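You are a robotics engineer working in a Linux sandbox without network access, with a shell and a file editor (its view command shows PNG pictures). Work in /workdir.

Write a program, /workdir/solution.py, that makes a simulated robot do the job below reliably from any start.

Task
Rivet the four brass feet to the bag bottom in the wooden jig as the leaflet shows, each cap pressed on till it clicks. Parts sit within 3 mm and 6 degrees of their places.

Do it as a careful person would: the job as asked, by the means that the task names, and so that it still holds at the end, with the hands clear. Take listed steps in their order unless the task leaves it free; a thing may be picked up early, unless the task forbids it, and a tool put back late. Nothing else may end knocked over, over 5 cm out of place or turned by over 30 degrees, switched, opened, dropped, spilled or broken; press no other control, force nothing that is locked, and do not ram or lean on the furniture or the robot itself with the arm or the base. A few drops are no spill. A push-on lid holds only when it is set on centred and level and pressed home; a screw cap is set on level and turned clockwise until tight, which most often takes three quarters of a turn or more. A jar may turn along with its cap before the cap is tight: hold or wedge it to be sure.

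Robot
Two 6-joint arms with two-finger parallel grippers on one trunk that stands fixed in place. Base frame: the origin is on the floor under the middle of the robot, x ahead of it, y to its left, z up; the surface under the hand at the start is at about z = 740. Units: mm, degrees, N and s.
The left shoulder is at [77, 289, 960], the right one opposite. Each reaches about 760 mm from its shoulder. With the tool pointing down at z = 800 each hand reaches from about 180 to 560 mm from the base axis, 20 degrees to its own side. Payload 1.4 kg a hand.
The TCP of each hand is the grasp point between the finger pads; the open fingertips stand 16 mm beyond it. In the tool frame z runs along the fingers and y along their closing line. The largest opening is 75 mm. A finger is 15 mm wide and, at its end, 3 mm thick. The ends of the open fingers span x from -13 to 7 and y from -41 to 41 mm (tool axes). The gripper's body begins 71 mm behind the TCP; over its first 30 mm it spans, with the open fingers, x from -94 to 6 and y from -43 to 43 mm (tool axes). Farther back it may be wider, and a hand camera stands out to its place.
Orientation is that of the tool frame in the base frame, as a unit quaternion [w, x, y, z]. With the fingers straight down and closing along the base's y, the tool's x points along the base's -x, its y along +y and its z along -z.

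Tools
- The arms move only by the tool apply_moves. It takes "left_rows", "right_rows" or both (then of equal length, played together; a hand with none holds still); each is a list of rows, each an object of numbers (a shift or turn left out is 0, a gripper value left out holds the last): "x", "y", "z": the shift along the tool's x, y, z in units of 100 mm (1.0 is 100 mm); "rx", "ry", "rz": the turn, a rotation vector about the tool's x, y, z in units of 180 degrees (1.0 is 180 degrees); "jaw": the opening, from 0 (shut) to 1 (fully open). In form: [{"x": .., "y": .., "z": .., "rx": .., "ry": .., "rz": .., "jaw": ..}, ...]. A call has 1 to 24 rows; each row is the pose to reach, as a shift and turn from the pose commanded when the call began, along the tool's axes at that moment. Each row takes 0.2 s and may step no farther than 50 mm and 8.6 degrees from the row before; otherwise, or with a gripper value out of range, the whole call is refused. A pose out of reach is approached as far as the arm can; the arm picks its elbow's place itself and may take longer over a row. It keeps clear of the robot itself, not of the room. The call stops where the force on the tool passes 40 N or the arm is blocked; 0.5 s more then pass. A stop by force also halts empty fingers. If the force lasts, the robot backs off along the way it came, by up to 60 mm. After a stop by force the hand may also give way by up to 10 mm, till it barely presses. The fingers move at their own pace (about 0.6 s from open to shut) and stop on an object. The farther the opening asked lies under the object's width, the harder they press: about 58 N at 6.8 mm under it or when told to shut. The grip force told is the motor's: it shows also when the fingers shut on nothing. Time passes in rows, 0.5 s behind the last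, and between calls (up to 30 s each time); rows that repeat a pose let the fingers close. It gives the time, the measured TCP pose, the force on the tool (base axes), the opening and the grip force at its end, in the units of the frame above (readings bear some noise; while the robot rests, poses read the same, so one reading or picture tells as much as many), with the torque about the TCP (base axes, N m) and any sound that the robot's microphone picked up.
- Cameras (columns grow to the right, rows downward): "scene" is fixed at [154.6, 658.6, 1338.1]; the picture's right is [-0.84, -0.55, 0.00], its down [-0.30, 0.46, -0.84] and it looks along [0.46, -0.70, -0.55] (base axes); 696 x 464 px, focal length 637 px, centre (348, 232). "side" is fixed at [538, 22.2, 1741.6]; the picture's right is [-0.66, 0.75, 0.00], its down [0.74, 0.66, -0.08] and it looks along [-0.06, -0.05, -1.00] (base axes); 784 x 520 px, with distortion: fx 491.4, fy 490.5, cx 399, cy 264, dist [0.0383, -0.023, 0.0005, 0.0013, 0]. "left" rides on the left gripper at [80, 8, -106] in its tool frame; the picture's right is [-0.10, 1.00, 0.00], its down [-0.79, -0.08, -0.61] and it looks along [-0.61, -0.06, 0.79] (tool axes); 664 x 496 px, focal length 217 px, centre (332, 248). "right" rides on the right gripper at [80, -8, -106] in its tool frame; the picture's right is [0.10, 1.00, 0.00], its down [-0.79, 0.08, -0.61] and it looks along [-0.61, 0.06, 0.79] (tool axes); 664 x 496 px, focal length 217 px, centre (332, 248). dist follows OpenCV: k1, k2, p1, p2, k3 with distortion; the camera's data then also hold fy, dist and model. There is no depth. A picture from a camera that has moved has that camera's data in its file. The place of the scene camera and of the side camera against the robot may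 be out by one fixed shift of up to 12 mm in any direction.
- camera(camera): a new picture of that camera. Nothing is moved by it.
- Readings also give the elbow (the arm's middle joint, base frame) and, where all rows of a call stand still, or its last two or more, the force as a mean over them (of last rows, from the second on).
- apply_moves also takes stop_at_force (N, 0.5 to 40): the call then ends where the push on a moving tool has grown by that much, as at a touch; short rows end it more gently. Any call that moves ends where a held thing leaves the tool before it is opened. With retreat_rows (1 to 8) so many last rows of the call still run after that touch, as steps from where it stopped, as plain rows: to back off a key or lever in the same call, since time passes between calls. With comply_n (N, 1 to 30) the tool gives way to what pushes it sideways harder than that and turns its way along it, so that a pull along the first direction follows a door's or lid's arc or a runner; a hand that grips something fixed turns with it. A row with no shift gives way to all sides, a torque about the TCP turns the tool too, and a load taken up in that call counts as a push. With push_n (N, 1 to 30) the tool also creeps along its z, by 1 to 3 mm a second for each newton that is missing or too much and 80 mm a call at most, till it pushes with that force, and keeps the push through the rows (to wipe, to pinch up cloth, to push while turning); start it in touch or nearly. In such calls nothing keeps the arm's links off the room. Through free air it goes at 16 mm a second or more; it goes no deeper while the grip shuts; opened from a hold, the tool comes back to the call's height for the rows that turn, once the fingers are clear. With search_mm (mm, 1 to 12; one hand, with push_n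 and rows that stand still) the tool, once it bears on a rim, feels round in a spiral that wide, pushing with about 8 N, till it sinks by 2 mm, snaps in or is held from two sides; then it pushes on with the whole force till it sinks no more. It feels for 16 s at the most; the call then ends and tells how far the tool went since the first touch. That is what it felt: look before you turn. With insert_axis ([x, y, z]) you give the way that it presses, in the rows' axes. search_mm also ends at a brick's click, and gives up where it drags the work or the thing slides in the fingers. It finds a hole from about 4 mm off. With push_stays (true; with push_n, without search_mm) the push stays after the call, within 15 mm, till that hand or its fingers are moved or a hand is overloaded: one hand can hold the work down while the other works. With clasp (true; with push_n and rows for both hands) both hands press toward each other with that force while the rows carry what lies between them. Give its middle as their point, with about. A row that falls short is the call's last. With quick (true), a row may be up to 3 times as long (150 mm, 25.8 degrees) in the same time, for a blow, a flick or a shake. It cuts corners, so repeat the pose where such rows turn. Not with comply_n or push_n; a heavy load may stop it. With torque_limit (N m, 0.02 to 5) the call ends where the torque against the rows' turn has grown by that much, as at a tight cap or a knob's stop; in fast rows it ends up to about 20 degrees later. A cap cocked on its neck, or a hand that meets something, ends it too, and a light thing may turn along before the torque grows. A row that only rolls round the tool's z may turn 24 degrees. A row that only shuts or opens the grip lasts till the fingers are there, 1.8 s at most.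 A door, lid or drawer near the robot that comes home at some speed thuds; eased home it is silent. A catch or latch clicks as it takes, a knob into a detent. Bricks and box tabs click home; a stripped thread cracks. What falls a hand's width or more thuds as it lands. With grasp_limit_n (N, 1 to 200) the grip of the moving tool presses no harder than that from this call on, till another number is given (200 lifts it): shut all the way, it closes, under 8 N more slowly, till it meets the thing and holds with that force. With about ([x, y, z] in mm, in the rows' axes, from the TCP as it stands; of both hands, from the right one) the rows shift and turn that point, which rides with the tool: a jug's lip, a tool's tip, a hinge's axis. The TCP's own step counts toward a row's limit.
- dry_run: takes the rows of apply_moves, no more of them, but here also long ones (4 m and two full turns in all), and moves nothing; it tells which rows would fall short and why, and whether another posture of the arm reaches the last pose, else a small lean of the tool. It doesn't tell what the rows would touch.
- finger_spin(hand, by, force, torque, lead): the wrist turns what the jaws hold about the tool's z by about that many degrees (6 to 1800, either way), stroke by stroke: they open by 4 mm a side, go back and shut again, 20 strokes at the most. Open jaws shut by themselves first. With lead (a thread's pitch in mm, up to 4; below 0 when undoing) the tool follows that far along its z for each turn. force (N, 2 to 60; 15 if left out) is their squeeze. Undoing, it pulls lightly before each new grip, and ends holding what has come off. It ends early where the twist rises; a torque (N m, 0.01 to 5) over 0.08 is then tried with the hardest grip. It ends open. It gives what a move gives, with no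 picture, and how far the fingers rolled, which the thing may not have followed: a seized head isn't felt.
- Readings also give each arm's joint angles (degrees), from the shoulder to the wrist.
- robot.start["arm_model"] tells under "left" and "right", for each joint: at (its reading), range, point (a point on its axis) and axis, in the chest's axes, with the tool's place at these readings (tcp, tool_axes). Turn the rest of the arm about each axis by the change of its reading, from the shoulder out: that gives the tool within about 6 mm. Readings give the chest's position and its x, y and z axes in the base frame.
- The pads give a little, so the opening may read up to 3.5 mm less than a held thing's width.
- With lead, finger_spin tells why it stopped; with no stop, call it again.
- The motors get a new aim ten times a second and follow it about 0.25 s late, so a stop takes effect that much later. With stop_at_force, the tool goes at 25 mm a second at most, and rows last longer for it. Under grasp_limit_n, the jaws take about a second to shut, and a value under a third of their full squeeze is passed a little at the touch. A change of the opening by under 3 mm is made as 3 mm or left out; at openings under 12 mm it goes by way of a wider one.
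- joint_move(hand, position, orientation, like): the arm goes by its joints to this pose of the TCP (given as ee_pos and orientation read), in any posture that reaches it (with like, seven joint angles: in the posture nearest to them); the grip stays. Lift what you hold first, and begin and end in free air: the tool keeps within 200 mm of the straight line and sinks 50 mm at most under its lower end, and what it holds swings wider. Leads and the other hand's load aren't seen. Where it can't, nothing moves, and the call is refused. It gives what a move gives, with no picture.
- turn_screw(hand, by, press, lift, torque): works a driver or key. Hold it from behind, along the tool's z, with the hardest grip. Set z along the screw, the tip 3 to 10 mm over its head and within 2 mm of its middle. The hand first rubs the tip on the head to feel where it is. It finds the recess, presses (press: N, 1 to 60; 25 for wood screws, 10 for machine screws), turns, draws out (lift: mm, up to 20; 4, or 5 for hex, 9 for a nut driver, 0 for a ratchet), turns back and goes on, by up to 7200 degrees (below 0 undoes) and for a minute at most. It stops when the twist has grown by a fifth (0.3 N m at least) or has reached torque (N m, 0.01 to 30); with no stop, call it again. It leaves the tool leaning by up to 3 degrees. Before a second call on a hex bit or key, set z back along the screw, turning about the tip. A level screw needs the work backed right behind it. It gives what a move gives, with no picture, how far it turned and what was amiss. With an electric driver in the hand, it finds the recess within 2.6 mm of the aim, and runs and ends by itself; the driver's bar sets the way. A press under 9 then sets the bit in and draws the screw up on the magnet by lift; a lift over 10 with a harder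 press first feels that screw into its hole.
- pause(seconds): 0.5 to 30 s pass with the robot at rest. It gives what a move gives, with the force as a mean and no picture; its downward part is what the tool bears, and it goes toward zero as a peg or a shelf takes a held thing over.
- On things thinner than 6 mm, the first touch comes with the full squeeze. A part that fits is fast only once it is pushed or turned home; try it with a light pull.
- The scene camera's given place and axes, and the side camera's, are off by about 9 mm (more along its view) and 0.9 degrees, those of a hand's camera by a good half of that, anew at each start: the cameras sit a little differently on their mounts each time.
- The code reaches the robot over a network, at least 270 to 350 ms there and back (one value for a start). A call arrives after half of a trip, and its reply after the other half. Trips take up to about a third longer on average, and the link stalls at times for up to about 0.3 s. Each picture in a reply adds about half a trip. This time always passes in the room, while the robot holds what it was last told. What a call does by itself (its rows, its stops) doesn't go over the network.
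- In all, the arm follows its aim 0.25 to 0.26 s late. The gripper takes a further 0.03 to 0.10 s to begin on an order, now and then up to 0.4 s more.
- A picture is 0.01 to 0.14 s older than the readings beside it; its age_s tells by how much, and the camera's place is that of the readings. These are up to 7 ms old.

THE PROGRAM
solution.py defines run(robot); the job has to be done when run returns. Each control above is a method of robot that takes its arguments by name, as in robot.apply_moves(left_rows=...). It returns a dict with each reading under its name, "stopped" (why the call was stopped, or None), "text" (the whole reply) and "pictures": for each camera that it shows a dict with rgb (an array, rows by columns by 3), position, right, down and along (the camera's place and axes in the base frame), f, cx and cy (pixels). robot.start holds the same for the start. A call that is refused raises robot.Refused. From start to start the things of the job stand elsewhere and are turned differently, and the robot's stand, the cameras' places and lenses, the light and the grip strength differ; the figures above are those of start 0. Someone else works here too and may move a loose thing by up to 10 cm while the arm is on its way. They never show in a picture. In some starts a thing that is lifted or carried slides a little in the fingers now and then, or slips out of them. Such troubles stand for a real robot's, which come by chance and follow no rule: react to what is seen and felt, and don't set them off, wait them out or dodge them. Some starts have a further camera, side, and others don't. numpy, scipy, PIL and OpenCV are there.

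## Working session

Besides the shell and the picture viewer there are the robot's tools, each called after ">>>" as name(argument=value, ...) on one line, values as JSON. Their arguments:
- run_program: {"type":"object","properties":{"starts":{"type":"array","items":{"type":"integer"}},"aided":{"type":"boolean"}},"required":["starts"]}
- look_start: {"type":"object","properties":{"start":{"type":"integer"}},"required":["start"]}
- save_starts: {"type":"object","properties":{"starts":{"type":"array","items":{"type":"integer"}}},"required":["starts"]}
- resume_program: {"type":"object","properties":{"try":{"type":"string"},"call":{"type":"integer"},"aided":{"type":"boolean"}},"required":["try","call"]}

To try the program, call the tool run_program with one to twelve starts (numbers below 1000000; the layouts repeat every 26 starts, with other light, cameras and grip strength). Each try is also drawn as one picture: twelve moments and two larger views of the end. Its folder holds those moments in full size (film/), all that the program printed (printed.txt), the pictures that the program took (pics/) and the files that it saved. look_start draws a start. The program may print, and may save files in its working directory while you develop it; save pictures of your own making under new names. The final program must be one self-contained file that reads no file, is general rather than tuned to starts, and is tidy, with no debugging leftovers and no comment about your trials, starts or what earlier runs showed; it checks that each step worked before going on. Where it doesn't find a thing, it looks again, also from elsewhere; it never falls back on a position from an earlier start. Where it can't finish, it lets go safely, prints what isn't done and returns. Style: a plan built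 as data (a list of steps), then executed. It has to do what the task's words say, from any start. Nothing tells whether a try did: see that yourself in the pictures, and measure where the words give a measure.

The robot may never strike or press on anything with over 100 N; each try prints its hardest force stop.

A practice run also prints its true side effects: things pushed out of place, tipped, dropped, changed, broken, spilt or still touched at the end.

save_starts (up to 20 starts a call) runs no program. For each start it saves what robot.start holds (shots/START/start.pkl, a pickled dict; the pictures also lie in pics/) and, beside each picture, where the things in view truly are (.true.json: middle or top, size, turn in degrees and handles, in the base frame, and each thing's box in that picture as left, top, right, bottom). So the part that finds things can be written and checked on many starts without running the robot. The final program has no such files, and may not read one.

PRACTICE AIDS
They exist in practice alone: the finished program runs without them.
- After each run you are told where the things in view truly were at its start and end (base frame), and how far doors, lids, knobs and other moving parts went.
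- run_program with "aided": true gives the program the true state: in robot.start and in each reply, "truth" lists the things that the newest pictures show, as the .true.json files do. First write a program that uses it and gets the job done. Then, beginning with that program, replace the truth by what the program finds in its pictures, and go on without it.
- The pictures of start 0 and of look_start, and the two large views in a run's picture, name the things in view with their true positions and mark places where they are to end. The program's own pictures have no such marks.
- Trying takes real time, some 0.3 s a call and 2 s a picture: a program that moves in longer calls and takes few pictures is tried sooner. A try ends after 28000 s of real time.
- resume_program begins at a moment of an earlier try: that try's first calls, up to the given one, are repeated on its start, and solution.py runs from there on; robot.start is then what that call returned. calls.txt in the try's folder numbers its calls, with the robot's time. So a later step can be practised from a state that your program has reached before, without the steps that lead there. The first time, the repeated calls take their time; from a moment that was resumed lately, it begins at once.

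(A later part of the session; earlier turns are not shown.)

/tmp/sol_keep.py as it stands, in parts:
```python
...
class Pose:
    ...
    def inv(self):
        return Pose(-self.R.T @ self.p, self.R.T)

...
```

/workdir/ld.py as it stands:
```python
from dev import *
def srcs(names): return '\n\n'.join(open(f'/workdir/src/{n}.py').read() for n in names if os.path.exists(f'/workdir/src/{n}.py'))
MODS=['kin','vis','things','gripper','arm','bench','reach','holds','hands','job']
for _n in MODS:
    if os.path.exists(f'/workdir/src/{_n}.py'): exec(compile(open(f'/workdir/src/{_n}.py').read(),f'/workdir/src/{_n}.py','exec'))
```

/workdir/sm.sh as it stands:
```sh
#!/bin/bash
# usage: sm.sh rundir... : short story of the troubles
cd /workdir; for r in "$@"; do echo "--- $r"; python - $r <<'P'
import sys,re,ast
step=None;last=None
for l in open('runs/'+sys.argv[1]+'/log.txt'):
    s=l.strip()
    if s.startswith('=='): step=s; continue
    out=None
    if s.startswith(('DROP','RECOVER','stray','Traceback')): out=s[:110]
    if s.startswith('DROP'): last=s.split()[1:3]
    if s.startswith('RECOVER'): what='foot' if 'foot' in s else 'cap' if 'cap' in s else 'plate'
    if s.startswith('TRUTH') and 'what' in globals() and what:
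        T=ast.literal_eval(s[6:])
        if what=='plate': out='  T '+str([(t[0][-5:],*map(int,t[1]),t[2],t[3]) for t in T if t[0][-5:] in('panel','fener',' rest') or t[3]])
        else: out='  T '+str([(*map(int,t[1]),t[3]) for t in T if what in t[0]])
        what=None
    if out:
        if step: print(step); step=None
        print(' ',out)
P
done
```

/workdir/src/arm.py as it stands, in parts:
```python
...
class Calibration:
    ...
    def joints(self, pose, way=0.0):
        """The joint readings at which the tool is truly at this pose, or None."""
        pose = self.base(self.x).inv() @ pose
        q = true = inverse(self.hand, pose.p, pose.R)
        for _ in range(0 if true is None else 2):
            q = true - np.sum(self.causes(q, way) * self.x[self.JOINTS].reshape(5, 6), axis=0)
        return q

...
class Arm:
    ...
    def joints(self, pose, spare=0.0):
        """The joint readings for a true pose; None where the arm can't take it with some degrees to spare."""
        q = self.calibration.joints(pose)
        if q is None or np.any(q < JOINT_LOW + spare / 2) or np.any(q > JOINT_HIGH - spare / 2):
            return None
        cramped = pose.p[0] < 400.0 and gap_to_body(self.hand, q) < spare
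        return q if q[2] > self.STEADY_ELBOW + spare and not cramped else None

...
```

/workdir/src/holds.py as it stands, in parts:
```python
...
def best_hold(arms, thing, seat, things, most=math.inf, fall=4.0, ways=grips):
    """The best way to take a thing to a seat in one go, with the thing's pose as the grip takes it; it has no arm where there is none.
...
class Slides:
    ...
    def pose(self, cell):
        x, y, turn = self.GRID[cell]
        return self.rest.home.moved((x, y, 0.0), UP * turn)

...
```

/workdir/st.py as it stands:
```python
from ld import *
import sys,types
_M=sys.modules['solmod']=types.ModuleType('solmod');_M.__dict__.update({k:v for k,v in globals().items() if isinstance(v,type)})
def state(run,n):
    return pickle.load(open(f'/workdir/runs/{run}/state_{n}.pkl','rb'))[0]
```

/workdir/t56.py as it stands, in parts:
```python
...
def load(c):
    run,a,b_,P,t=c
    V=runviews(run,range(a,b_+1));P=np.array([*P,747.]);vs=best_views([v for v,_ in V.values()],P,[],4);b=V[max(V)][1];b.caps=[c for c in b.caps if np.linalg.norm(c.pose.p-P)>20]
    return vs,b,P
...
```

```bash
cd /workdir; cat src/bench.py
```

```text
REST_Z = TABLE_Z + 14.0
PERCH = Pose((9.0, 0.0, Foot.seat_height + Foot.height))
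CELL = 2.0
MAP = np.stack(np.meshgrid(np.arange(210.0, 830.0, CELL), np.arange(-540.0, 540.0, CELL), [TABLE_Z + 7.0], indexing="ij"), axis=-1)[:, :, 0]


def lying(shift, turn=1e-3):
    """The spread of the pose of a thing that lies flat at a known height."""
    return shift, shift, 1e-3, 1e-3, 1e-3, turn


def find_flat(views, thing, near, others, reach, turn):
    """Looks for a long flat thing within reach and turn of a pose; gives its pose, the share of edges met and their number."""
    poses = [near.moved(turn=UP * angle) for angle in np.arange(-turn, turn + 0.1, 4.0)]
    rough, _ = best_pose(views, thing, poses, grid(reach, 3.0), 2.0)
    return fit_thing(views, thing, rough, others, lying(5.0, 4.0), (6, 4, 3, 2))


def from_above(view, things=(), height=0.0):
    """The view's colours on the map of the table, or so far above it, and where it shows the map well."""
    uv = view.project(MAP + UP * height)
    sight = view.pose.p - MAP
    distance = np.linalg.norm(sight, axis=2)
    seen = view.sees(uv) & (sight[..., 2] > 0.45 * distance) & (distance < 520.0)
    covered = view.outline_mask([thing.pose(slab.corners()) for thing in things for slab in thing.slabs], 3)
    return view.sample(uv), seen & (view.sample(uv, covered) == 0)


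def by_colour(views, plate):
    """Roughly where a plate lies, however it is turned: the place that has the most of its colour."""
    layers = [from_above(view, height=14.0) for view in views]
    share = sum(plate.has_colour(colours) * seen for colours, seen in layers) / (sum(seen for _, seen in layers) + 0.5)
    finds = []
    for yaw in range(-180, 0, 4):
        gaps = plate.distance(MAP[:131, :131] - MAP[65, 65] + UP, flat_pose(0.0, 0.0, 0.0, yaw))
        scores = cv2.filter2D(share, -1, (gaps < 0.0) - 0.5 * ((gaps > 6.0) & (gaps < 20.0)), borderType=cv2.BORDER_CONSTANT)
        finds.append((scores.max(), flat_pose(*MAP.reshape(-1, 3)[scores.argmax()] + 14.0 * UP, yaw)))
    return max(finds, key=lambda find: find[0])[1]


def patches(mask, least_area):
    """The map points of each large patch of a mask."""
    mask = cv2.morphologyEx(mask.astype(np.uint8), cv2.MORPH_OPEN, np.ones((3, 3), np.uint8))
    mask = cv2.morphologyEx(cv2.morphologyEx(mask, cv2.MORPH_CLOSE, np.ones((7, 7), np.uint8)), cv2.MORPH_OPEN, np.ones((11, 11), np.uint8))
    count, labels, stats, _ = cv2.connectedComponentsWithStats(mask)
    return [MAP[labels == k] for k in range(1, count) if stats[k, cv2.CC_STAT_AREA] * CELL ** 2 > least_area]


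def leaflet_behind(points):
    """A standing sheet that leans back from the near edge of a white patch."""
    ys = np.unique(points[:, 1])
    xs = np.array([points[points[:, 1] == y, 0].min() for y in ys])
    half = len(ys) // 2
    slope = np.clip(np.median((xs[half:2 * half] - xs[:half]) / (ys[half:2 * half] - ys[:half])), -0.2, 0.2)
    x0 = np.median(xs - slope * ys)
    along = ys[xs - slope * ys - x0 < 12.0]
    y = (along.min() + along.max()) / 2
    R = rot(UP, -math.degrees(math.atan(slope))) @ rot([0, 1, 0], 25.0)
    return Thing(Pose((x0 + slope * y, y, TABLE_Z + 3.0), R), (Slab(40.0, np.ptp(along) + 10.0, 1.0, 0.0, 300.0, x=20.0),))


def block_at(points):
    """A low wooden block over a patch, with room for whatever stands on it."""
    (x, y), (length, width), angle = cv2.minAreaRect(points[:, :2].astype(np.float32))
    inner = Slab(max(length - 46.0, 10.0), max(width - 46.0, 10.0), 4.0, 0.0, 42.0)
    return Thing(flat_pose(x, y, TABLE_Z, angle), (Slab(length, width, 4.0, 0.0, 13.0), inner))


def odd_spots(views, things):
    """Places where something small stands out from the bare table, the plainest first, each with how brassy it is."""
    odd, brass, count = np.zeros((3,) + MAP.shape[:2], np.float32)
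    for view in views:
        colours, seen = from_above(view, things)
        weight = seen.astype(np.float32)
        filler = cv2.blur(colours * weight[..., None], (31, 31)) / (cv2.blur(weight, (31, 31))[..., None] + 1e-3)
        colours = np.where(seen[..., None], colours, filler)
        table = cv2.medianBlur(np.clip(colours, 0, 255).astype(np.uint8), 13).astype(np.float32)
        weight *= (np.ptp(table, axis=2) < 25.0) & (np.abs(table.mean(axis=2) - GREY) < 55.0)
        odd += weight * np.minimum(np.abs(colours - table).max(axis=2), 40.0)
        brass += weight * (colours[..., 1] - colours[..., 2]) / (colours.sum(axis=2) + 30.0)
        count += weight
    odd, brass = (cv2.GaussianBlur(total / np.maximum(count, 1.0), (0, 0), 2.5) for total in (odd, brass))
    peaks = (odd == cv2.dilate(odd, np.ones((11, 11), np.uint8))) & (odd > 6.0)
    return [(MAP[peaks][k], brass[peaks][k], odd[peaks][k]) for k in np.argsort(-odd[peaks])[:20]]


def best_views(views, point, things, most):
    """The views that show a point from nearest and steepest."""
    around = point + ring(12.0, 6)[0]
    views = [view for view in views if view.sees(view.project(around)).all() and unhidden(around, view.pose.p, things).sum() > 3]
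    return sorted(views, key=lambda view: np.sum((view.pose.p - point) ** 2) / (view.pose.p[2] - TABLE_Z))[:most]


class Bench:
    """What is known of the things on the table, in a frame tied to the jig."""

    def __init__(self):
        self.jig = self.panel = self.stiffener = self.rest = None
        self.feet, self.caps, self.leaflets, self.blocks, self.blanks = [], [], [], [], []

    @property
    def things(self):
        return [thing for thing in (self.jig, self.panel, self.stiffener, self.rest) if thing] + self.feet + self.caps + self.leaflets + self.blocks

    def parts(self, kind):
        return self.feet if kind is Foot else self.caps

    def find_jig(self, view, near):
        """Places the jig where this view has it, which fixes the frame."""
        jig = Jig(flat_pose(near[0], near[1], TABLE_Z + Jig.height, -90.0))
        fits = []
        for place in [jig.pose.moved((0.0, y, 0.0)) for y in (0.0, 150.0, -150.0)]:
            jig.pose = find_flat([view], jig, place, [], 130.0, 8.0)[0]
            fits.append((*self.fit_camera(view, np.diag([10.0, 10.0, 10.0, 3.0, 3.0, 3.0]) ** 2, jig)[2:], jig.pose))
        share, _, jig.pose = max(fits, key=lambda fit: fit[0] * min(fit[1], 200))
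        self.jig = jig if share > 0.8 else None

    def fit_camera(self, view, covariance, jig):
        """The shift and turn of the camera that lay the jig's edges on the picture's; their covariance, the share met and their number."""
        base, count = view.pose, [0]

        def sights(x):
            view.pose = base.moved(x[:3], x[3:])
            edges = visible_edges(view, jig, self.things).placed(jig.pose)
            count[0] = len(edges)
            return [(view, edges, lambda y: view.project(edges.points, base.moved(y[:3], y[3:])))]

        sight = jig.pose.p - base.p
        axes = np.linalg.svd(sight[None])[2]
        seeming_shift = axes @ np.hstack([-np.eye(3), -np.cross(np.eye(3), sight).T * math.pi / 180])
        spread = seeming_shift @ covariance @ seeming_shift.T
        doubt = math.sqrt(np.linalg.eigvalsh(spread).max())
        fits = [(*fit_edges(sights, covariance, (4, 3, 2, 2) if doubt < 3.0 else (5, 4, 4, 3, 3, 2, 2, 2)), count[0])]
        for depth in (0.0, 1.2, -1.2, 2.4, -2.4):
            if max(fit[2] for fit in fits) > 0.93 or doubt < 3.0 or (depth and spread[0, 0] < 25.0):
                break
            view.pose, along = base, depth * math.sqrt(spread[0, 0]) * axes[0]
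            shifts = along + grid(3.5 * doubt, max(1.0, doubt / 8), axes[1:])
            shift = shifts[shift_scores(view, jig, jig.pose, shifts, 2.0 if doubt > 4.0 else 0.8).argmax()]
            start = covariance @ seeming_shift.T @ np.linalg.solve(spread, axes @ shift)
            fits.append((*fit_edges(sights, covariance, (8, 6, 6, 4, 4, 3, 3, 2, 2, 2), start), count[0]))
        view.pose = base
        return max(fits, key=lambda fit: fit[2])

    def sight_jig(self, view, doubt):
        """The camera's pose and its covariance from the jig in the picture alone, or None; doubt bounds the search."""
        x, covariance, share, count = self.fit_camera(view, doubt, self.jig)
        if share < 0.8 or count < 40:
            return None
        alone = np.linalg.inv(np.linalg.inv(covariance) - 0.97 * np.linalg.inv(doubt))
        return view.pose.moved(*np.split(alone @ np.linalg.solve(covariance, x), 2)), alone

    def anchor(self, arm, view):
        """Lets the arm's calibration learn from the jig where the view shows it, and sets the view's camera accordingly."""
        view.pose, doubt = arm.calibration.expect(*view.posture)
        sighting = self.sight_jig(view, 3.0 * doubt)
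        view.anchored = sighting is not None
        if view.anchored:
            arm.calibration.learn(*view.posture, *sighting)
            view.pose = arm.calibration.eye(*view.posture)

    def calibrate(self, arm, views):
        """Goes over an arm's views together, so that no early misfit stays."""
        for _ in range(2):
            for view in views:
                view.pose = arm.calibration.eye(*view.posture)
            sightings = [self.sight_jig(view, np.diag([5.0, 5.0, 5.0, 1.0, 1.0, 1.0]) ** 2) for view in views]
            arm.calibration.forget()
            for view, sighting in zip(views, sightings):
                if sighting:
                    arm.calibration.learn(*view.posture, *sighting)
        for view in views:
            view.pose = arm.calibration.eye(*view.posture)

    def look(self, arm, anchored=True):
        view = arm.photograph()
        if self.jig and anchored:
            self.anchor(arm, view)
        if arm.load:
            arm.load.pose = arm.tool @ arm.grip
        return view

    def find_plates(self, views):
        """Finds the panel, the stiffener behind it and the rest that they lie on."""
        near = self.jig.pose.moved((100.0, 0.0, REST_Z - self.jig.pose.p[2]))
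        plates = []
        for kind, reach, turn in ((Panel, 160.0, 12.0), (Stiffener, 40.0, 4.0)):
            plate = kind(near)
            for _ in range(2):
                chosen = best_views(views, plate.pose.p, [], 4)
                if not chosen:
                    return
                plate.pose, share, count = find_flat(chosen, plate, plate.pose, [self.jig] + plates, reach, turn)
                reach, turn = 12.0, 4.0
            if share < 0.5:
                return
            plates.append(plate)
            near = plate.pose @ Pose((0.0, 87.0, 0.0))
        self.panel, self.stiffener = plates
        self.rest = Rest(self.panel.pose @ Pose((0.0, 45.0, 0.0)))
        self.rest.home = self.rest.pose

    def find_scenery(self, views):
        """Notes the leaflets and the wooden blocks that are not part of the job."""
        layers = [np.ma.masked_array(colours, np.repeat(~seen[..., None], 3, axis=2)) for colours, seen in map(from_above, views)]
        colours = np.ma.median(np.ma.stack(layers), axis=0).filled(0.0)
        level, warmth = colours.mean(axis=2), (colours[..., 0] - colours[..., 2]) / (colours.sum(axis=2) + 10.0)
        behind = MAP[..., 0] > self.jig.pose.p[0] + 130.0
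        table = np.ma.median(np.ma.masked_array(level, behind | (np.abs(warmth) > 0.04) | (level == 0)), axis=0).filled(GREY)
        free = np.min([thing.distance(MAP) for thing in (self.jig, self.panel, self.rest)], axis=0) > 20.0
        self.leaflets = [leaflet_behind(points) for points in patches(behind & (level > 1.33 * table) & (warmth < 0.05), 2000.0)]
        blocks = [block_at(points) for points in patches(free & (warmth > 0.05), 4000.0)]
        self.blocks = [block for block in blocks if all(sheet.pose.inv()(block.pose.p)[0] < -20.0 for sheet in self.leaflets)]

    def find_parts(self, views):
        """Adds the feet and caps that these views show standing on the table, the plainest first, up to four of each."""
        found = []
        for spot, brass, _ in odd_spots(views, self.things):
            chosen = best_views(views, spot, self.things, 4)
            for kind in (Foot, Cap)[:1 if brass > 0.04 else 2] if chosen and self.in_work_area(spot) else ():
                part = kind(flat_pose(spot[0], spot[1], TABLE_Z))
                rough, score = best_pose(chosen, part, [part.pose], grid(14.0, 1.0))
                part.pose = fit_thing(chosen, part, rough, self.things, lying(2.0), (2, 2))[0]
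                found.append((score, part))
        for score, part in sorted(found, key=lambda find: -find[0]):
            kind = self.parts(type(part))
            if score > 0.42 and len(kind) < len(HOLES) and gap_between(part.pose.p[None] + 6.0 * UP, self.things) > 5.0:
                kind.append(part)

    def ground(self, points):
        """These points set down on whatever flat top is highest there."""
        heights = [TABLE_Z * np.ones(len(points))]
        for thing in (self.jig, self.panel, self.stiffener, self.rest):
            top = thing.pose(thing.hull)[:, 2].max()
            heights.append(top * (thing.distance(points * (1.0, 1.0, 0.0) + UP * top) < 1.0))
        return np.column_stack([points[:, :2], np.max(heights, axis=0)])

    def find_stray(self, views, kind, near, least):
        """The part of a kind that the views show best, however it lies: anywhere on the table or on the work, or on anything near a point."""
        part, solids = kind(Pose()), [self.jig, self.panel, self.stiffener, self.rest]
        known = self.caps if kind is Cap else self.feet + self.caps
        for view in views:
            view.hidden = view.hidden | view.outline_mask([other.pose(slab.corners()) for other in known for slab in other.slabs], 1)

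        def doubt(pose, chosen):
            sunk = max(-2.0 - gap_between(pose(part.hull), solids[kind is Foot:]), 0.0)
            blanks = sum(np.linalg.norm(pose.p - blank) < 12.0 for blank in self.blanks)
            far = 0.0 if near is None else np.clip(np.linalg.norm(pose.p - near) / 100.0 - 1.1, 0.0, 1.0)
            return 0.06 * blanks + 0.05 * far + 0.05 * sunk + 0.6 * max(0.8 - colour_share(chosen, part, pose), 0.0)

        areas = [(spot, 14.0) for spot, _, _ in odd_spots(views, self.things) if self.in_work_area(spot)]
        spots = [] if near is None else [near, *ring(48.0, 6, near)[0]]
        for spot in np.vstack([thing.pose(grid(112.0, 16.0)) for thing in solids]):
            if gap_between(self.ground(spot[None]), solids) < 10.0 and all(np.linalg.norm((spot - other)[:2]) > 36.0 for other in spots):
                spots.append(spot)
        rough = []
        for spot, reach in areas + [(spot, 30.0) for spot in spots]:
            middle = self.ground(spot[None])[0]
            chosen = best_views(views, middle + 7.0 * UP, [], 4)
            if chosen:
                stances = [stance.moved(middle) for stance in part.stances()]
                poses, score = likeliest(chosen, part, stances, self.ground(spot + grid(reach, 2.0)) - middle, len(stances))
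                rough.append((score * (0.7 + 0.075 * len(chosen)) - doubt(poses[0], chosen), poses, chosen))
        found, tried = [], []
        for _, poses, chosen in sorted(rough, key=lambda find: -find[0]):
            place = poses[0](part.hull).mean(axis=0)
            if len(tried) < 5 and all(np.linalg.norm(place - other) > 5.0 for other in tried):
                tried.append(place)
                found += [(score - doubt(pose, chosen), pose) for score, pose in self.fit_stray(chosen, part, poses)]
        score, part.pose = max(found, key=lambda find: find[0], default=(0.0, None))
        return part if score > least else None

    def fit_stray(self, views, part, poses):
        """Scores and poses of a part near these rough ones; next to other things it may lie at any angle."""
        starts = [(best_pose(views, part, [pose], grid(2.0, 0.7))[0], lying(2.0, 8.0), 0.0) for pose in poses]
        if gap_between(poses[0](part.hull), self.things) < 6.0:
            starts += [(pose, (2.0, 2.0, 2.0, 8.0, 8.0, 8.0), part.aslant_doubt) for pose in likeliest(views, part, part.tumbles(poses[0]), cube(7.0, 1.4), 8)[0]]
        for start, spread, handicap in starts:
            pose, share, count = fit_thing(views, part, start, self.things, spread, (3, 2, 2))
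            plainness = sum(evidence(view, part, self.things, pose) for view in views) + (share - 0.4) * count
            yield 0.5 * plainness / max(count, 100) - handicap, pose

    def find_again(self, views, thing):
        """Looks for the rest round its last place, or for a plate anywhere, flat at any height or aslant; tells whether it is found."""
        def merit(fit):
            sunk = gap_between(fit[0](thing.hull), [self.jig, self.rest][:1 if thing is self.rest else 2]) < -4.0
            return 0.0 if sunk else (fit[1] - 0.4) * fit[2]

        def level_fits(near, heights, reach, turn):
            return [find_flat(views, thing, flat_pose(*near.p[:2], z, near.yaw), self.things, reach, turn) for z in heights]

        fits = level_fits(thing.pose, [REST_Z] if thing is self.rest else [REST_Z, REST_Z + 18.0], 110.0, 36.0)
        if thing is not self.rest:
            heights = [TABLE_Z, REST_Z, *(self.jig.pose.p[2] + np.array([thing.seat_height, 16.0, PERCH.p[2]]))]
            for near in (max(fits, key=merit)[0], by_colour(views, thing)):
                fits.append(max(level_fits(near, heights, 27.0, 8.0), key=merit))
                if fits[-1][1] < 0.9:
                    fits.append(self.fit_aslant(views, thing, fits[-1][0]))
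        pose, share, _ = best = max(fits, key=merit)
        if share > 0.6 and merit(best) > 30.0:
            thing.pose = pose
        return thing.pose is pose

    def fit_aslant(self, views, plate, near):
        slants = [near @ Pose(R=from_rotvec((roll, pitch, yaw))) for roll in range(-50, 51, 10) for pitch in range(-12, 13, 4) for yaw in (-3, 0, 3)]
        rough = likeliest(views, plate, slants, cube(15.0, 3.0), 3, 2.0)[0]
        pose, share, count = max((fit_thing(views, plate, pose, self.things, np.full(6, 5.0), (6, 4, 3, 2, 2)) for pose in rough), key=lambda fit: fit[1])
        return pose, share - 0.03, count

    def in_work_area(self, point):
        """Whether a point is before the leaflets, clear of the other kit and on the jig's side of it."""
        middle = self.jig.pose.p[1]
        behind = [x > 0.0 and abs(y) < sheet.slabs[0].half[1] + 20.0 for sheet in self.leaflets for x, y, _ in [sheet.pose.inv()(point)]]
        beyond = [block.distance(point) < 10.0 or (point[1] - middle) / (block.pose.p[1] - middle) > 1.0 for block in self.blocks]
        return not any(behind + beyond)
```

```bash
cd /workdir; awk '/RECOVER #73/,/RECOVER #155/' runs/039_start40/log.txt | grep -v "cam \[\|TRUTH\|look #.* anchored" | cut -c1-190 | head -70
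```

```text
 RECOVER #73 Lost('the foot is not where it was')
  CALL #77 t148 F[0. 0. 0.] w21.1 g0 {'position': [525.2, 52.5, 867.1]} [] [525.1, 52.1, 867.3]
  CALL #78 t149 F[ 0. -0.  0.] w20.7 g0 {'position': [264.3, -413.7, 930.7]} [] [263.6, -413.5, 930.2]
 stray (array([500.4,  90.1, 749. ]), array([-0.04,  1.  , -0.  ]), 90)
 TAKE left foot at [500.  90. 749.] cost 2.5 lean-35 roll0 yaw92 grip [19.   0.  25.6] q [ 5. 57. 86. 34. 56. 98.]
    fit foot [512.3  91.5 749. ] d[11.91  1.32  0.    0.    0.   -0.1 ] share 0.10 n71
    fit foot [505.3  85.2 749. ] d[ 4.9  -4.93  0.    0.    0.    0.01] share 0.06 n68
  !! take Lost('the foot is not where it was')
 !! standing Lost('the foot is not where it was')
 RECOVER #90 Lost('the foot is not where it was')
  CALL #92 t199 F[-0. -0.  0.] w26.0 g0 {'position': [502.1, 81.8, 864.4]} [] [501.6, 81.8, 864.1]
  CALL #93 t200 F[1. 0. 0.] w20.7 g0 {'position': [263.6, -413.5, 930.2]} [] [263.7, -413.7, 930.3]
 stray (array([557.8, 162.5, 749. ]), array([ 0.99, -0.13,  0.  ]), 90)
 TAKE left foot at [558. 163. 749.] cost 36.2 lean25 roll-0 yaw-7 grip [20.9  0.   3.7] q [15. 57. 72. 25. 92.  7.]
    fit foot [557.8 163.  749. ] d[ 0.07  0.48 -0.    0.    0.   -0.47] share 1.00 n47
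  glide #104 t239 F[ 0. -0. -0.] w26.0 g0 to [575.1 160.6 775.2] err [ 0.07 -0.88  1.34 -0.17 -0.2   0.1 ]
  look #105 
    fit foot [557.9 162.9 749. ] d[ 0.05 -0.14 -0.    0.    0.   -0.54] share 0.92 n39
  glide #106 t241 F[ 0. -0.  1.] w26.0 g0 to [575.1 160.3 761.2] err [ 0.03 -1.    0.29 -0.24  0.13  0.15]
  CALL #107 t243 F[ 2. -0.  1.] w4.4 g37 {'grasp_limit_n': 30.0} [] [578.5, 163.6, 762.8]
    fit foot [557.3 162.4 748.4] d[ 0.13 -0.07  0.03  0.02 -0.   -0.04] share 0.96 n28
 glide #109 t245 F[-0. -0. -0.] w4.6 g32 to [575.7 159.8 784.3] err [-0.83 -0.16 -1.4   0.05  0.55 -0.06]
   load at [555.6 162.7 768.6] tilt 90.6 grip [22.76 -0.05  4.77]
 PUT foot at [440. -80. 749.]
    load at [437.8 -79.5 767.8] tilt 90.0 grip [22.76 -0.05  4.77]
  glide #113 t252 F[-1.  1. -1.] w4.6 g32 to [453.2 -93.1 770. ] err [-1.11  1.06 -1.33  0.12  0.35 -0.06]
    load at [438.4 -77.9 754.4] tilt 90.4 grip [22.76 -0.05  4.77]
  glide #115 t254 F[-0.  1. -0.] w4.6 g31 to [453.2 -93.1 760.5] err [ 0.26 -0.14  2.02 -0.1   0.06  0.07]
    load at [439.7 -79.3 748.2] tilt 90.1 grip [22.76 -0.05  4.77]
 stray (array([438.8, -78.4, 749. ]), array([ 0.69, -0.73, -0.  ]), 90)
 TAKE right foot at [439. -78. 749.] cost 4.9 lean40 roll-0 yaw133 grip [-15.9   0.   27.1] q [  21.   57.   73.   61.   53. -113.]
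    fit foot [437.3 -78.5 749. ] d[-1.43 -0.09  0.   -0.   -0.    0.96] share 1.00 n49
  glide #131 t308 F[-0.  0.  0.] w25.7 g0 to [458.  -99.7 773.6] err [ 0.14 -0.18 -0.59 -0.16 -0.05 -0.22]
  look #132 
    fit foot [436.8 -77.7 749. ] d[-0.54  0.77  0.    0.    0.    0.14] share 0.93 n28
  glide #133 t310 F[ 1. -0.  0.] w25.7 g0 to [457.5 -98.8 759.6] err [ 0.02  0.08 -0.46 -0.05  0.2   0.  ]
  CALL #134 t311 F[ 0. -0. -0.] w16.5 g30 {'grasp_limit_n': 30.0} [] [441.0, -77.2, 757.9]
  !! take Lost('the foot is not where it was')
 !! standing Lost('the foot is not where it was')
 RECOVER #134 Lost('the foot is not where it was')
  CALL #138 t317 F[-1.  0.  0.] w20.6 g0 {'position': [317.9, 456.8, 932.1]} [] [317.8, 456.8, 932.2]
  CALL #139 t318 F[0. 0. 0.] w21.4 g0 {'position': [440.0, -78.9, 805.6]} [] [440.5, -78.5, 806.1]
 stray (array([438. , -78.6, 749. ]), array([ 0.71, -0.7 , -0.  ]), 90)
 TAKE right foot at [438. -79. 749.] cost 5.9 lean35 roll0 yaw136 grip [-17.    0.   25.6] q [  23.   56.   75.   59.   57. -112.]
    fit foot [437.4 -78.4 749. ] d[-0.6   0.2  -0.   -0.   -0.   -1.07] share 0.98 n50
  glide #152 t366 F[-0. -0.  0.] w26.5 g0 to [457.5 -98.9 774.2] err [-0.37  0.08 -0.05  0.19 -0.09  0.03]
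  look #153 
    fit foot [436.6 -77.3 749. ] d[-0.79  1.16  0.    0.    0.   -0.36] share 0.95 n40
  glide #154 t369 F[-0.  0.  0.] w26.5 g0 to [456.6 -97.8 760.2] err [ 0.54 -0.6  -0.43 -0.1   0.05  0.05]
  CALL #155 t370 F[ 2.  0. -0.] w16.5 g30 {'grasp_limit_n': 30.0} [] [440.7, -75.6, 759.4]
  !! take Lost('the foot is not where it was')
 !! standing Lost('the foot is not where it was')
 RECOVER #155 Lost('the foot is not where it was')
```

```bash
cd /workdir; grep -n "^class Part" -A125 src/things.py | cut -d- -f2- | sed 's/^[0-9]*://'
```

```text
class Part(Thing):
    """A small round part.  Where it stands, the fingertips reach down to pinch_height; where it lies, they take it at its waist."""
    turns = range(-180, 180, 15)

    def stances(self):
        """The ways it can come to rest on a level top whose middle is the origin."""
        turns = [rot(UP, yaw) @ rot([0, 1, 0], tilt) for tilt in self.resting_tilts for yaw in range(0, 360 if tilt % 180 else 1, 30)]
        return [Pose(-R[:, 2] * (1.0, 1.0, 0.0) * self.slabs[0].top / 2 - UP * (self.hull @ R[2]).min() * (R[2, 2] < 0.9), R) for R in turns]

    def tumbles(self, pose):
        """A pose with its axis pointing every way from the middle of its body."""
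        middle = Pose(UP * self.slabs[0].top / 2)
        turns = [rot(UP, yaw) @ rot([0, 1, 0], tilt) for tilt in range(0, self.resting_tilts[-1] + 1, 18)
                 for yaw in np.linspace(0.0, 360.0, 1 + int(18 * math.sin(math.radians(tilt))), endpoint=False)]
        return [Pose(pose(middle.p), R) @ middle.inv() for R in turns]

    @property
    def upright(self):
        return self.tilt < 16.0


class Foot(Part):
    """Its origin is the middle of its sole."""
    name, shoulder, height = "foot", 14.0, 29.0
    crosswise, endwise, squeeze, seat_height, entry = Jaws(26.0, 6.0, 21.0), Jaws(42.0, height, 38.0), 30.0, -5.8, 5.8
    pinch_height, waist, resting_tilts, aslant_doubt = 18.0, 22.0, (0, 90), 0.06
    slabs = (disc(9.0, 0.0, shoulder), disc(3.0, shoulder, height))
    sole, shaft = disc(8.6, 1.2, shoulder), disc(2.9, shoulder, height - 2.0)
    tip, tip_radius = UP * (height - 2.7), 2.7

    def edges(self, eye, up):
        body, post = self.slabs
        sight = unit(eye)
        rays = sight * np.arange(1.5, 30.0, 2.0)[:, None]
        sole, rim = self.sole.silhouette(eye, BRASS), body.silhouette(eye, BRASS)
        edges = sole[sole.points[:, 2] < 5.0] + rim[rim.points[:, 2] > 5.0] + body.flanks(eye, BRASS)
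        if eye[2] > self.shoulder:
            edges = edges + level_edges(body.outline + UP * self.shoulder, -body.out, ANY)[body.facing(eye) > 0.3]
        out = ring(1.0, 12)[0] @ np.linalg.svd(sight[None])[2][::-1]
        stem = self.shaft.flanks(eye, BRASS) + Edges(self.tip + self.tip_radius * out, np.cross(sight, out), -out, BRASS)[out[:, 2] > 0.1]
        return (edges[post.distance(edges.points[:, None] + np.vstack([rays, -rays])).min(axis=1) > 0.7]
                + stem[body.distance(stem.points[:, None] + np.vstack([rays, -rays])).min(axis=1) > 0.7])

    def skin(self, eye):
        return ring(5.0, 8, UP * self.shoulder * 0.7)[0]

    @staticmethod
    def has_colour(colours):
        return colours[..., 1] - colours[..., 2] > 0.3 * colours[..., 1]


class Cap(Part):
    """Its origin is the middle of its mouth."""
    name, height = "cap", 12.0
    crosswise, endwise, squeeze, seat_height, entry = Jaws(30.0, 16.0, 24.0), Jaws(25.0, height, 21.0), 40.0, 15.2, 8.0
    pinch_height, waist, resting_tilts, aslant_doubt = 2.5, 5.5, (0, 90, 122, 180), 0.13
    slabs = (disc(7.9, 0.2, 9.5), disc(6.0, 9.5, height + 0.1))

    def gleam(self, eye, up):
        """The edges of the band in which the wall mirrors the ceiling when the cap lies on its side."""
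        body, crown = self.slabs
        middle = unit(unit(up * (1.0, 1.0, 0.0)) + unit(eye * (1.0, 1.0, 0.0)))
        out = np.array([rot(UP, angle) @ middle for angle in range(-36, 37, 9)])
        ends = [(body.radius, 0.0, UP), (body.radius, body.top + 0.2, -UP), (crown.radius, crown.top, -UP)]
        arcs = [Edges(radius * out + UP * z, np.cross(UP, out), inward, BRIGHT) for radius, z, inward in ends]
        sides = [Edges(body.radius * side + np.outer(np.arange(1.0, 9.1, 1.0), UP), UP, middle - side, BRIGHT) for side in out[[0, -1]]]
        return sum(arcs + sides[1:], sides[0])

    def edges(self, eye, up):
        body, crown = self.slabs
        facing = body.facing(eye)
        edges = body.flanks(eye, ANY) + level_edges(body.outline + UP * body.top, -body.out, ANY)[facing > -0.25]
        edges = edges + level_edges(body.outline + UP * body.bottom, -body.out, ANY)[(facing > 0.3) | (eye[2] < 0.0)]
        if eye[2] > self.height:
            edges = edges + level_edges(crown.outline + UP * crown.top, -crown.out, ANY)
        elif eye[2] < 0.0:
            edges = edges + level_edges(*ring(3.2, 10), ANY)
        return edges if abs(up[2]) > 0.25 else edges[edges.points @ up > 1.0] + self.gleam(eye, up)

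    def skin(self, eye):
        return ring(4.8, 8, UP * self.height * (eye[2] > self.height / 2))[0]

    @staticmethod
    def has_colour(colours):
        return np.ptp(colours, axis=-1) < 0.16 * colours.mean(axis=-1) + 6.0


def unhidden(points, eye, things):
    """Which points have none of these things at them or in front of them."""
    clear = np.ones(len(points), bool)
    sight = eye - points
    sight /= np.linalg.norm(sight, axis=1, keepdims=True)
    for thing in things:
        ahead = np.maximum(np.sum((thing.pose.p - points) * sight, axis=1), 0.0)
        near = clear & (np.linalg.norm(points + ahead[:, None] * sight - thing.pose.p, axis=1) < thing.extent + 2.0)
        depth = np.full(near.sum(), 1.0)
        for _ in range(12 if near.any() else 0):
            gap = thing.distance(points[near] + depth[:, None] * sight[near])
            clear[near] &= gap > np.minimum(0.25 * depth - 0.5, 1.0)
            depth += np.maximum(gap, 1.0)
    return clear


def visible_edges(view, thing, others, pose=None):
    """The edges of a thing that the view shows, in the thing's own frame."""
    pose = pose or thing.pose
    edges = thing.edges(pose.inv()(view.pose.p), pose.R[2])
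    edges = edges[view.sees(view.project(pose(edges.points)))]
    return edges[unhidden(pose(edges.points), view.pose.p, [other for other in others if other is not thing])]


def fit_thing(views, thing, base, others, sigma, reaches, start=None):
    """The pose near base at which the thing's edges lie on those of the views, the share met and how many there were."""
    count = [0]

    def sights(x):
        pose = base.moved(x[:3], x[3:])
        seen = [(view, visible_edges(view, thing, others, pose)) for view in views]
        count[0] = sum(len(edges) for _, edges in seen)
        return [(view, edges.placed(pose), lambda y, v=view, e=edges: v.project(base.moved(y[:3], y[3:])(e.points)))
                for view, edges in seen]

    x, _, share = fit_edges(sights, sigma, reaches, start)
    return base.moved(x[:3], x[3:]), share, count[0]
```

```bash
cd /workdir; grep -n "def jaws" -B12 -A22 src/things.py | cut -d- -f2- ; awk '/RECOVER #61/,/RECOVER #169/' runs/039_start36/log.txt | grep "TAKE\|PUT\|grasp\|load at\|stray" | cut -c1-170; ./sm.sh 039_start30 | cut -c1-220 | sed -n 10,32p
```

```text
    slabs = ()

    def __init__(self, pose, slabs=None):
        self.pose = pose
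        self.slabs = slabs or self.slabs
        self.hull = np.vstack([slab.corners() for slab in self.slabs])
        self.extent = np.linalg.norm(self.hull, axis=1).max()

    def distance(self, points, pose=None):
        local = (pose or self.pose).inv()(points)
        return np.min([slab.distance(local) for slab in self.slabs], axis=0)

69:    def jaws(self, grip):
        """The openings at which the fingers come to the thing in a grip, hold it and leave it."""
        return self.endwise if is_endwise(grip) else self.crosswise

    def squeezed(self, grip):
        """How the thing sits in a grip once the pads have squared it."""
        if not is_endwise(grip):
            return grip
        across = np.sign(grip.R[1, 2]) * np.array([0.0, 1.0, 0.0])
        turn = from_rotvec(np.degrees(np.cross(grip.R[:, 2], across)))
        return Pose(grip.p * (1.0, 0.0, 1.0) - across * self.height / 2, turn @ grip.R)

    @property
    def tilt(self):
        return math.degrees(math.acos(np.clip(self.pose.R[2, 2], -1, 1)))


class Jig(Thing):
    """Its origin is the middle of its top."""
    name, height, pocket_radius, pocket_depth = "jig", 16.0, 9.55, 5.35
    slabs = (Slab(219.2, 74.55, 5.0, -15.4, -0.25),)

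    def edges(self, eye, up):
 stray None
 stray (array([414.4, -60.3, 746.5]), array([ 0.81, -0.24,  0.54]), 58)
 TAKE right foot at [414. -60. 746.] cost 39.8 lean32 roll9 yaw-16 grip [23.  0. 13.] q [ 39.  34. 117.  -1. 109.  51.]
  CALL #119 t284 F[-1. -0.  2.] w4.6 g32 {'grasp_limit_n': 30.0} [] [411.8, -40.4, 775.3]
   load at [412.  -59.7 764.8] tilt 57.9 grip [24.77  0.   14.59]
 PUT foot at [380. -40. 749.]
    load at [380.9 -40.  765.6] tilt 89.9 grip [24.77  0.   14.59]
    load at [380.  -40.5 753.5] tilt 90.0 grip [24.77  0.   14.59]
    load at [380.1 -40.3 749.1] tilt 89.8 grip [24.77  0.   14.59]
 stray (array([387.7, -47.8, 749. ]), array([0.66, 0.75, 0.  ]), 90)
 TAKE left foot at [388. -48. 749.] cost 5.2 lean45 roll0 yaw-131 grip [-14.6   0.   28.6] q [  32.   59.   72.   58.   46. -103.]
  CALL #146 t350 F[-3.  1.  1.] w16.5 g30 {'grasp_limit_n': 30.0} [] [386.9, -12.5, 758.4]
 stray (array([385.8, -47. , 749. ]), array([0.65, 0.76, 0.  ]), 90)
 TAKE left foot at [386. -47. 749.] cost 4.9 lean45 roll0 yaw-131 grip [-14.6   0.   28.6] q [  32.   58.   74.   57.   46. -103.]
  CALL #169 t418 F[-3.  1. -0.] w16.5 g31 {'grasp_limit_n': 30.0} [] [385.7, -12.8, 758.2]
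  RECOVER #170 Lost('the foot is not where it was')
    T [(476, 155, 764, 0), (444, 5, 764, 0), (476, 5, 764, 0), (579, 250, 777, 0)]
  stray (array([485.8, 173.1, 764.8]), array([0.05, 1.  , 0.  ]), 90)
  stray (array([381.4,  98.9, 740. ]), array([-0.,  0.,  1.]), 0)
== lay the red panel on the feet #234
  DROP red panel [554.  67. 798.] row 1 of 12
  RECOVER #248 Lost('the red panel is not where it was')
    T [('panel', 555, 69, 755, -90.0, 0), ('fener', 641, 70, 756, -89.0, 0), (' foot', 475, 152, 766, 150.0, 28), (' rest', 599, 70, 747, -89.0, 0)]
== lay the stiffener on the panel #317
  DROP stiffener [544. 238. 797.] row 2 of 9
  RECOVER #347 Lost('the stiffener is not where it was')
    T [('panel', 461, 80, 768, -90.0, 1), ('fener', 538, 238, 756, -90.0, 0), (' foot', 477, 149, 759, -176.0, 89), (' rest', 502, 266, 747, -90.0, 0)]
  RECOVER #422 Trouble('the stiffener does not go into its place')
    T [('panel', 461, 80, 768, -90.0, 1), ('fener', 538, 240, 756, -90.0, 0), (' foot', 477, 149, 759, -175.0, 89), (' rest', 502, 266, 747, -90.0, 0)]
== press cap 2 on till it clicks #486
  DROP cap [479. 155. 793.] row 2 of 5
  RECOVER #500 Lost('the cap is not where it was')
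    T [(605, -72, 746, 0), (476, 6, 779, 0), (477, 156, 805, 0), (574, -119, 746, 0)]
  stray (array([479.3, 154.3, 774.5]), array([-0.04, -0.08,  1.  ]), 5)
  RECOVER #527 Lost('the cap is not where it was')
    T [(605, -72, 746, 0), (476, 5, 779, 0), (476, 153, 781, 1), (574, -119, 746, 0)]
  stray None
  stray (array([480.5, 154.2, 771.2]), array([0., 0., 1.]), 0)
```

```bash
cd /workdir; cat > t76.py <<'E'
from st import *
job=state('039_start40',36)
b=job.bench
print(b.jig.pose.p,[c.pose.p.round() for c in b.caps+b.feet])
for a in job.arms: a.balks=[]
for c in b.caps:
    h=best_hold(job.arms,c,None,b.things); print(c.pose.p.round(),h.cost,h.arm and h.arm.joints(h.pose@h.grip.inv()).round())
E
OMP_NUM_THREADS=1 python t76.py; ls -d runs/*start14 runs/*start40; grep -h "TAKE.* cap" runs/*start14/log.txt | cut -c1-150 | sort -k5 | tail -4; python - <<'E'
import glob,json,math
out=[]
for f in glob.glob('/workdir/shots/*/pics/*.true.json')+glob.glob('/workdir/shots/*/*.true.json'):
    t=json.load(open(f)); t=t.get('things',t) if isinstance(t,dict) else t
    for x in t:
        if 'foot' in x['name'] or 'cap' in x['name']:
            c=x.get('centre') or x.get('middle'); out.append((round(math.hypot(c[0]-60,abs(c[1])-300)),f.split('/')[3],x['name'],tuple(c)))
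print(sorted(set(out))[-10:])
E
```

```text
[519.78 -31.22 756.  ] [array([ 548., -221.,  740.]), array([ 573., -163.,  740.]), array([ 761., -204.,  740.]), array([ 449., -335.,  740.]), array([443., -25., 740.]), array([393., 151., 740.]), array([346.,  -3., 740.]), array([428.,  29., 740.])]
[ 548. -221.  740.] 0.4072128186970933 [11. 60. 65. 47. 91.  1.]
[ 573. -163.  740.] 0.6658865520512145 [17. 65. 54. 47. 89. -8.]
[ 761. -204.  740.] 6.538147627306513 [ 7. 73. 52.  1. 88. -2.]
[ 449. -335.  740.] 0.2813438421202501 [ -3.  42. 101.  34.  91.   1.]
runs/007_start14
runs/014_start14
runs/015_start14
runs/016_start14
runs/017_start14
runs/024_start14
runs/039_start40
 TAKE right cap at [ 549. -221.  740.] cost 2.7 lean25 roll-0 yaw15 grip [ 3.8  0.  19.9] q [ 11.  43. 100.   8.  91.   1.]
 TAKE right cap at [ 575. -163.  740.] cost 1.2 lean10 roll-0 yaw30 grip [ 1.9  0.  19.3] q [17. 66. 53. 48. 89. -8.]
 TAKE right cap at [ 764. -204.  740.] cost 6.6 lean50 roll0 yaw15 grip [ 7.  0. 19.] q [ 8. 74. 50.  2. 88. -1.]
 TAKE left cap at [440.  20. 740.] cost 1.2 lean10 roll0 yaw-30 grip [ 1.9  0.  19.3] q [36. 52. 79. 38. 90.  5.]
[(610, '7', 'rivet cap', (667.0, -240.0, 746.0)), (621, '0', 'brass bag foot', (680.0, 262.0, 754.0)), (622, '25', 'rivet cap', (652.0, -109.0, 746.0)), (635, '22', 'rivet cap', (673.0, -136.0, 746.0)), (637, '22', 'brass bag foot', (682.0, 163.0, 754.0)), (648, '9', 'rivet cap', (655.0, -44.0, 746.0)), (657, '1', 'brass bag foot', (716.0, 328.0, 754.0)), (661, '17', 'rivet cap', (719.0, -347.0, 746.0)), (668, '12', 'brass bag foot', (689.0, 74.0, 754.0)), (688, '14', 'rivet cap', (742.0, -208.0, 746.0))]
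```

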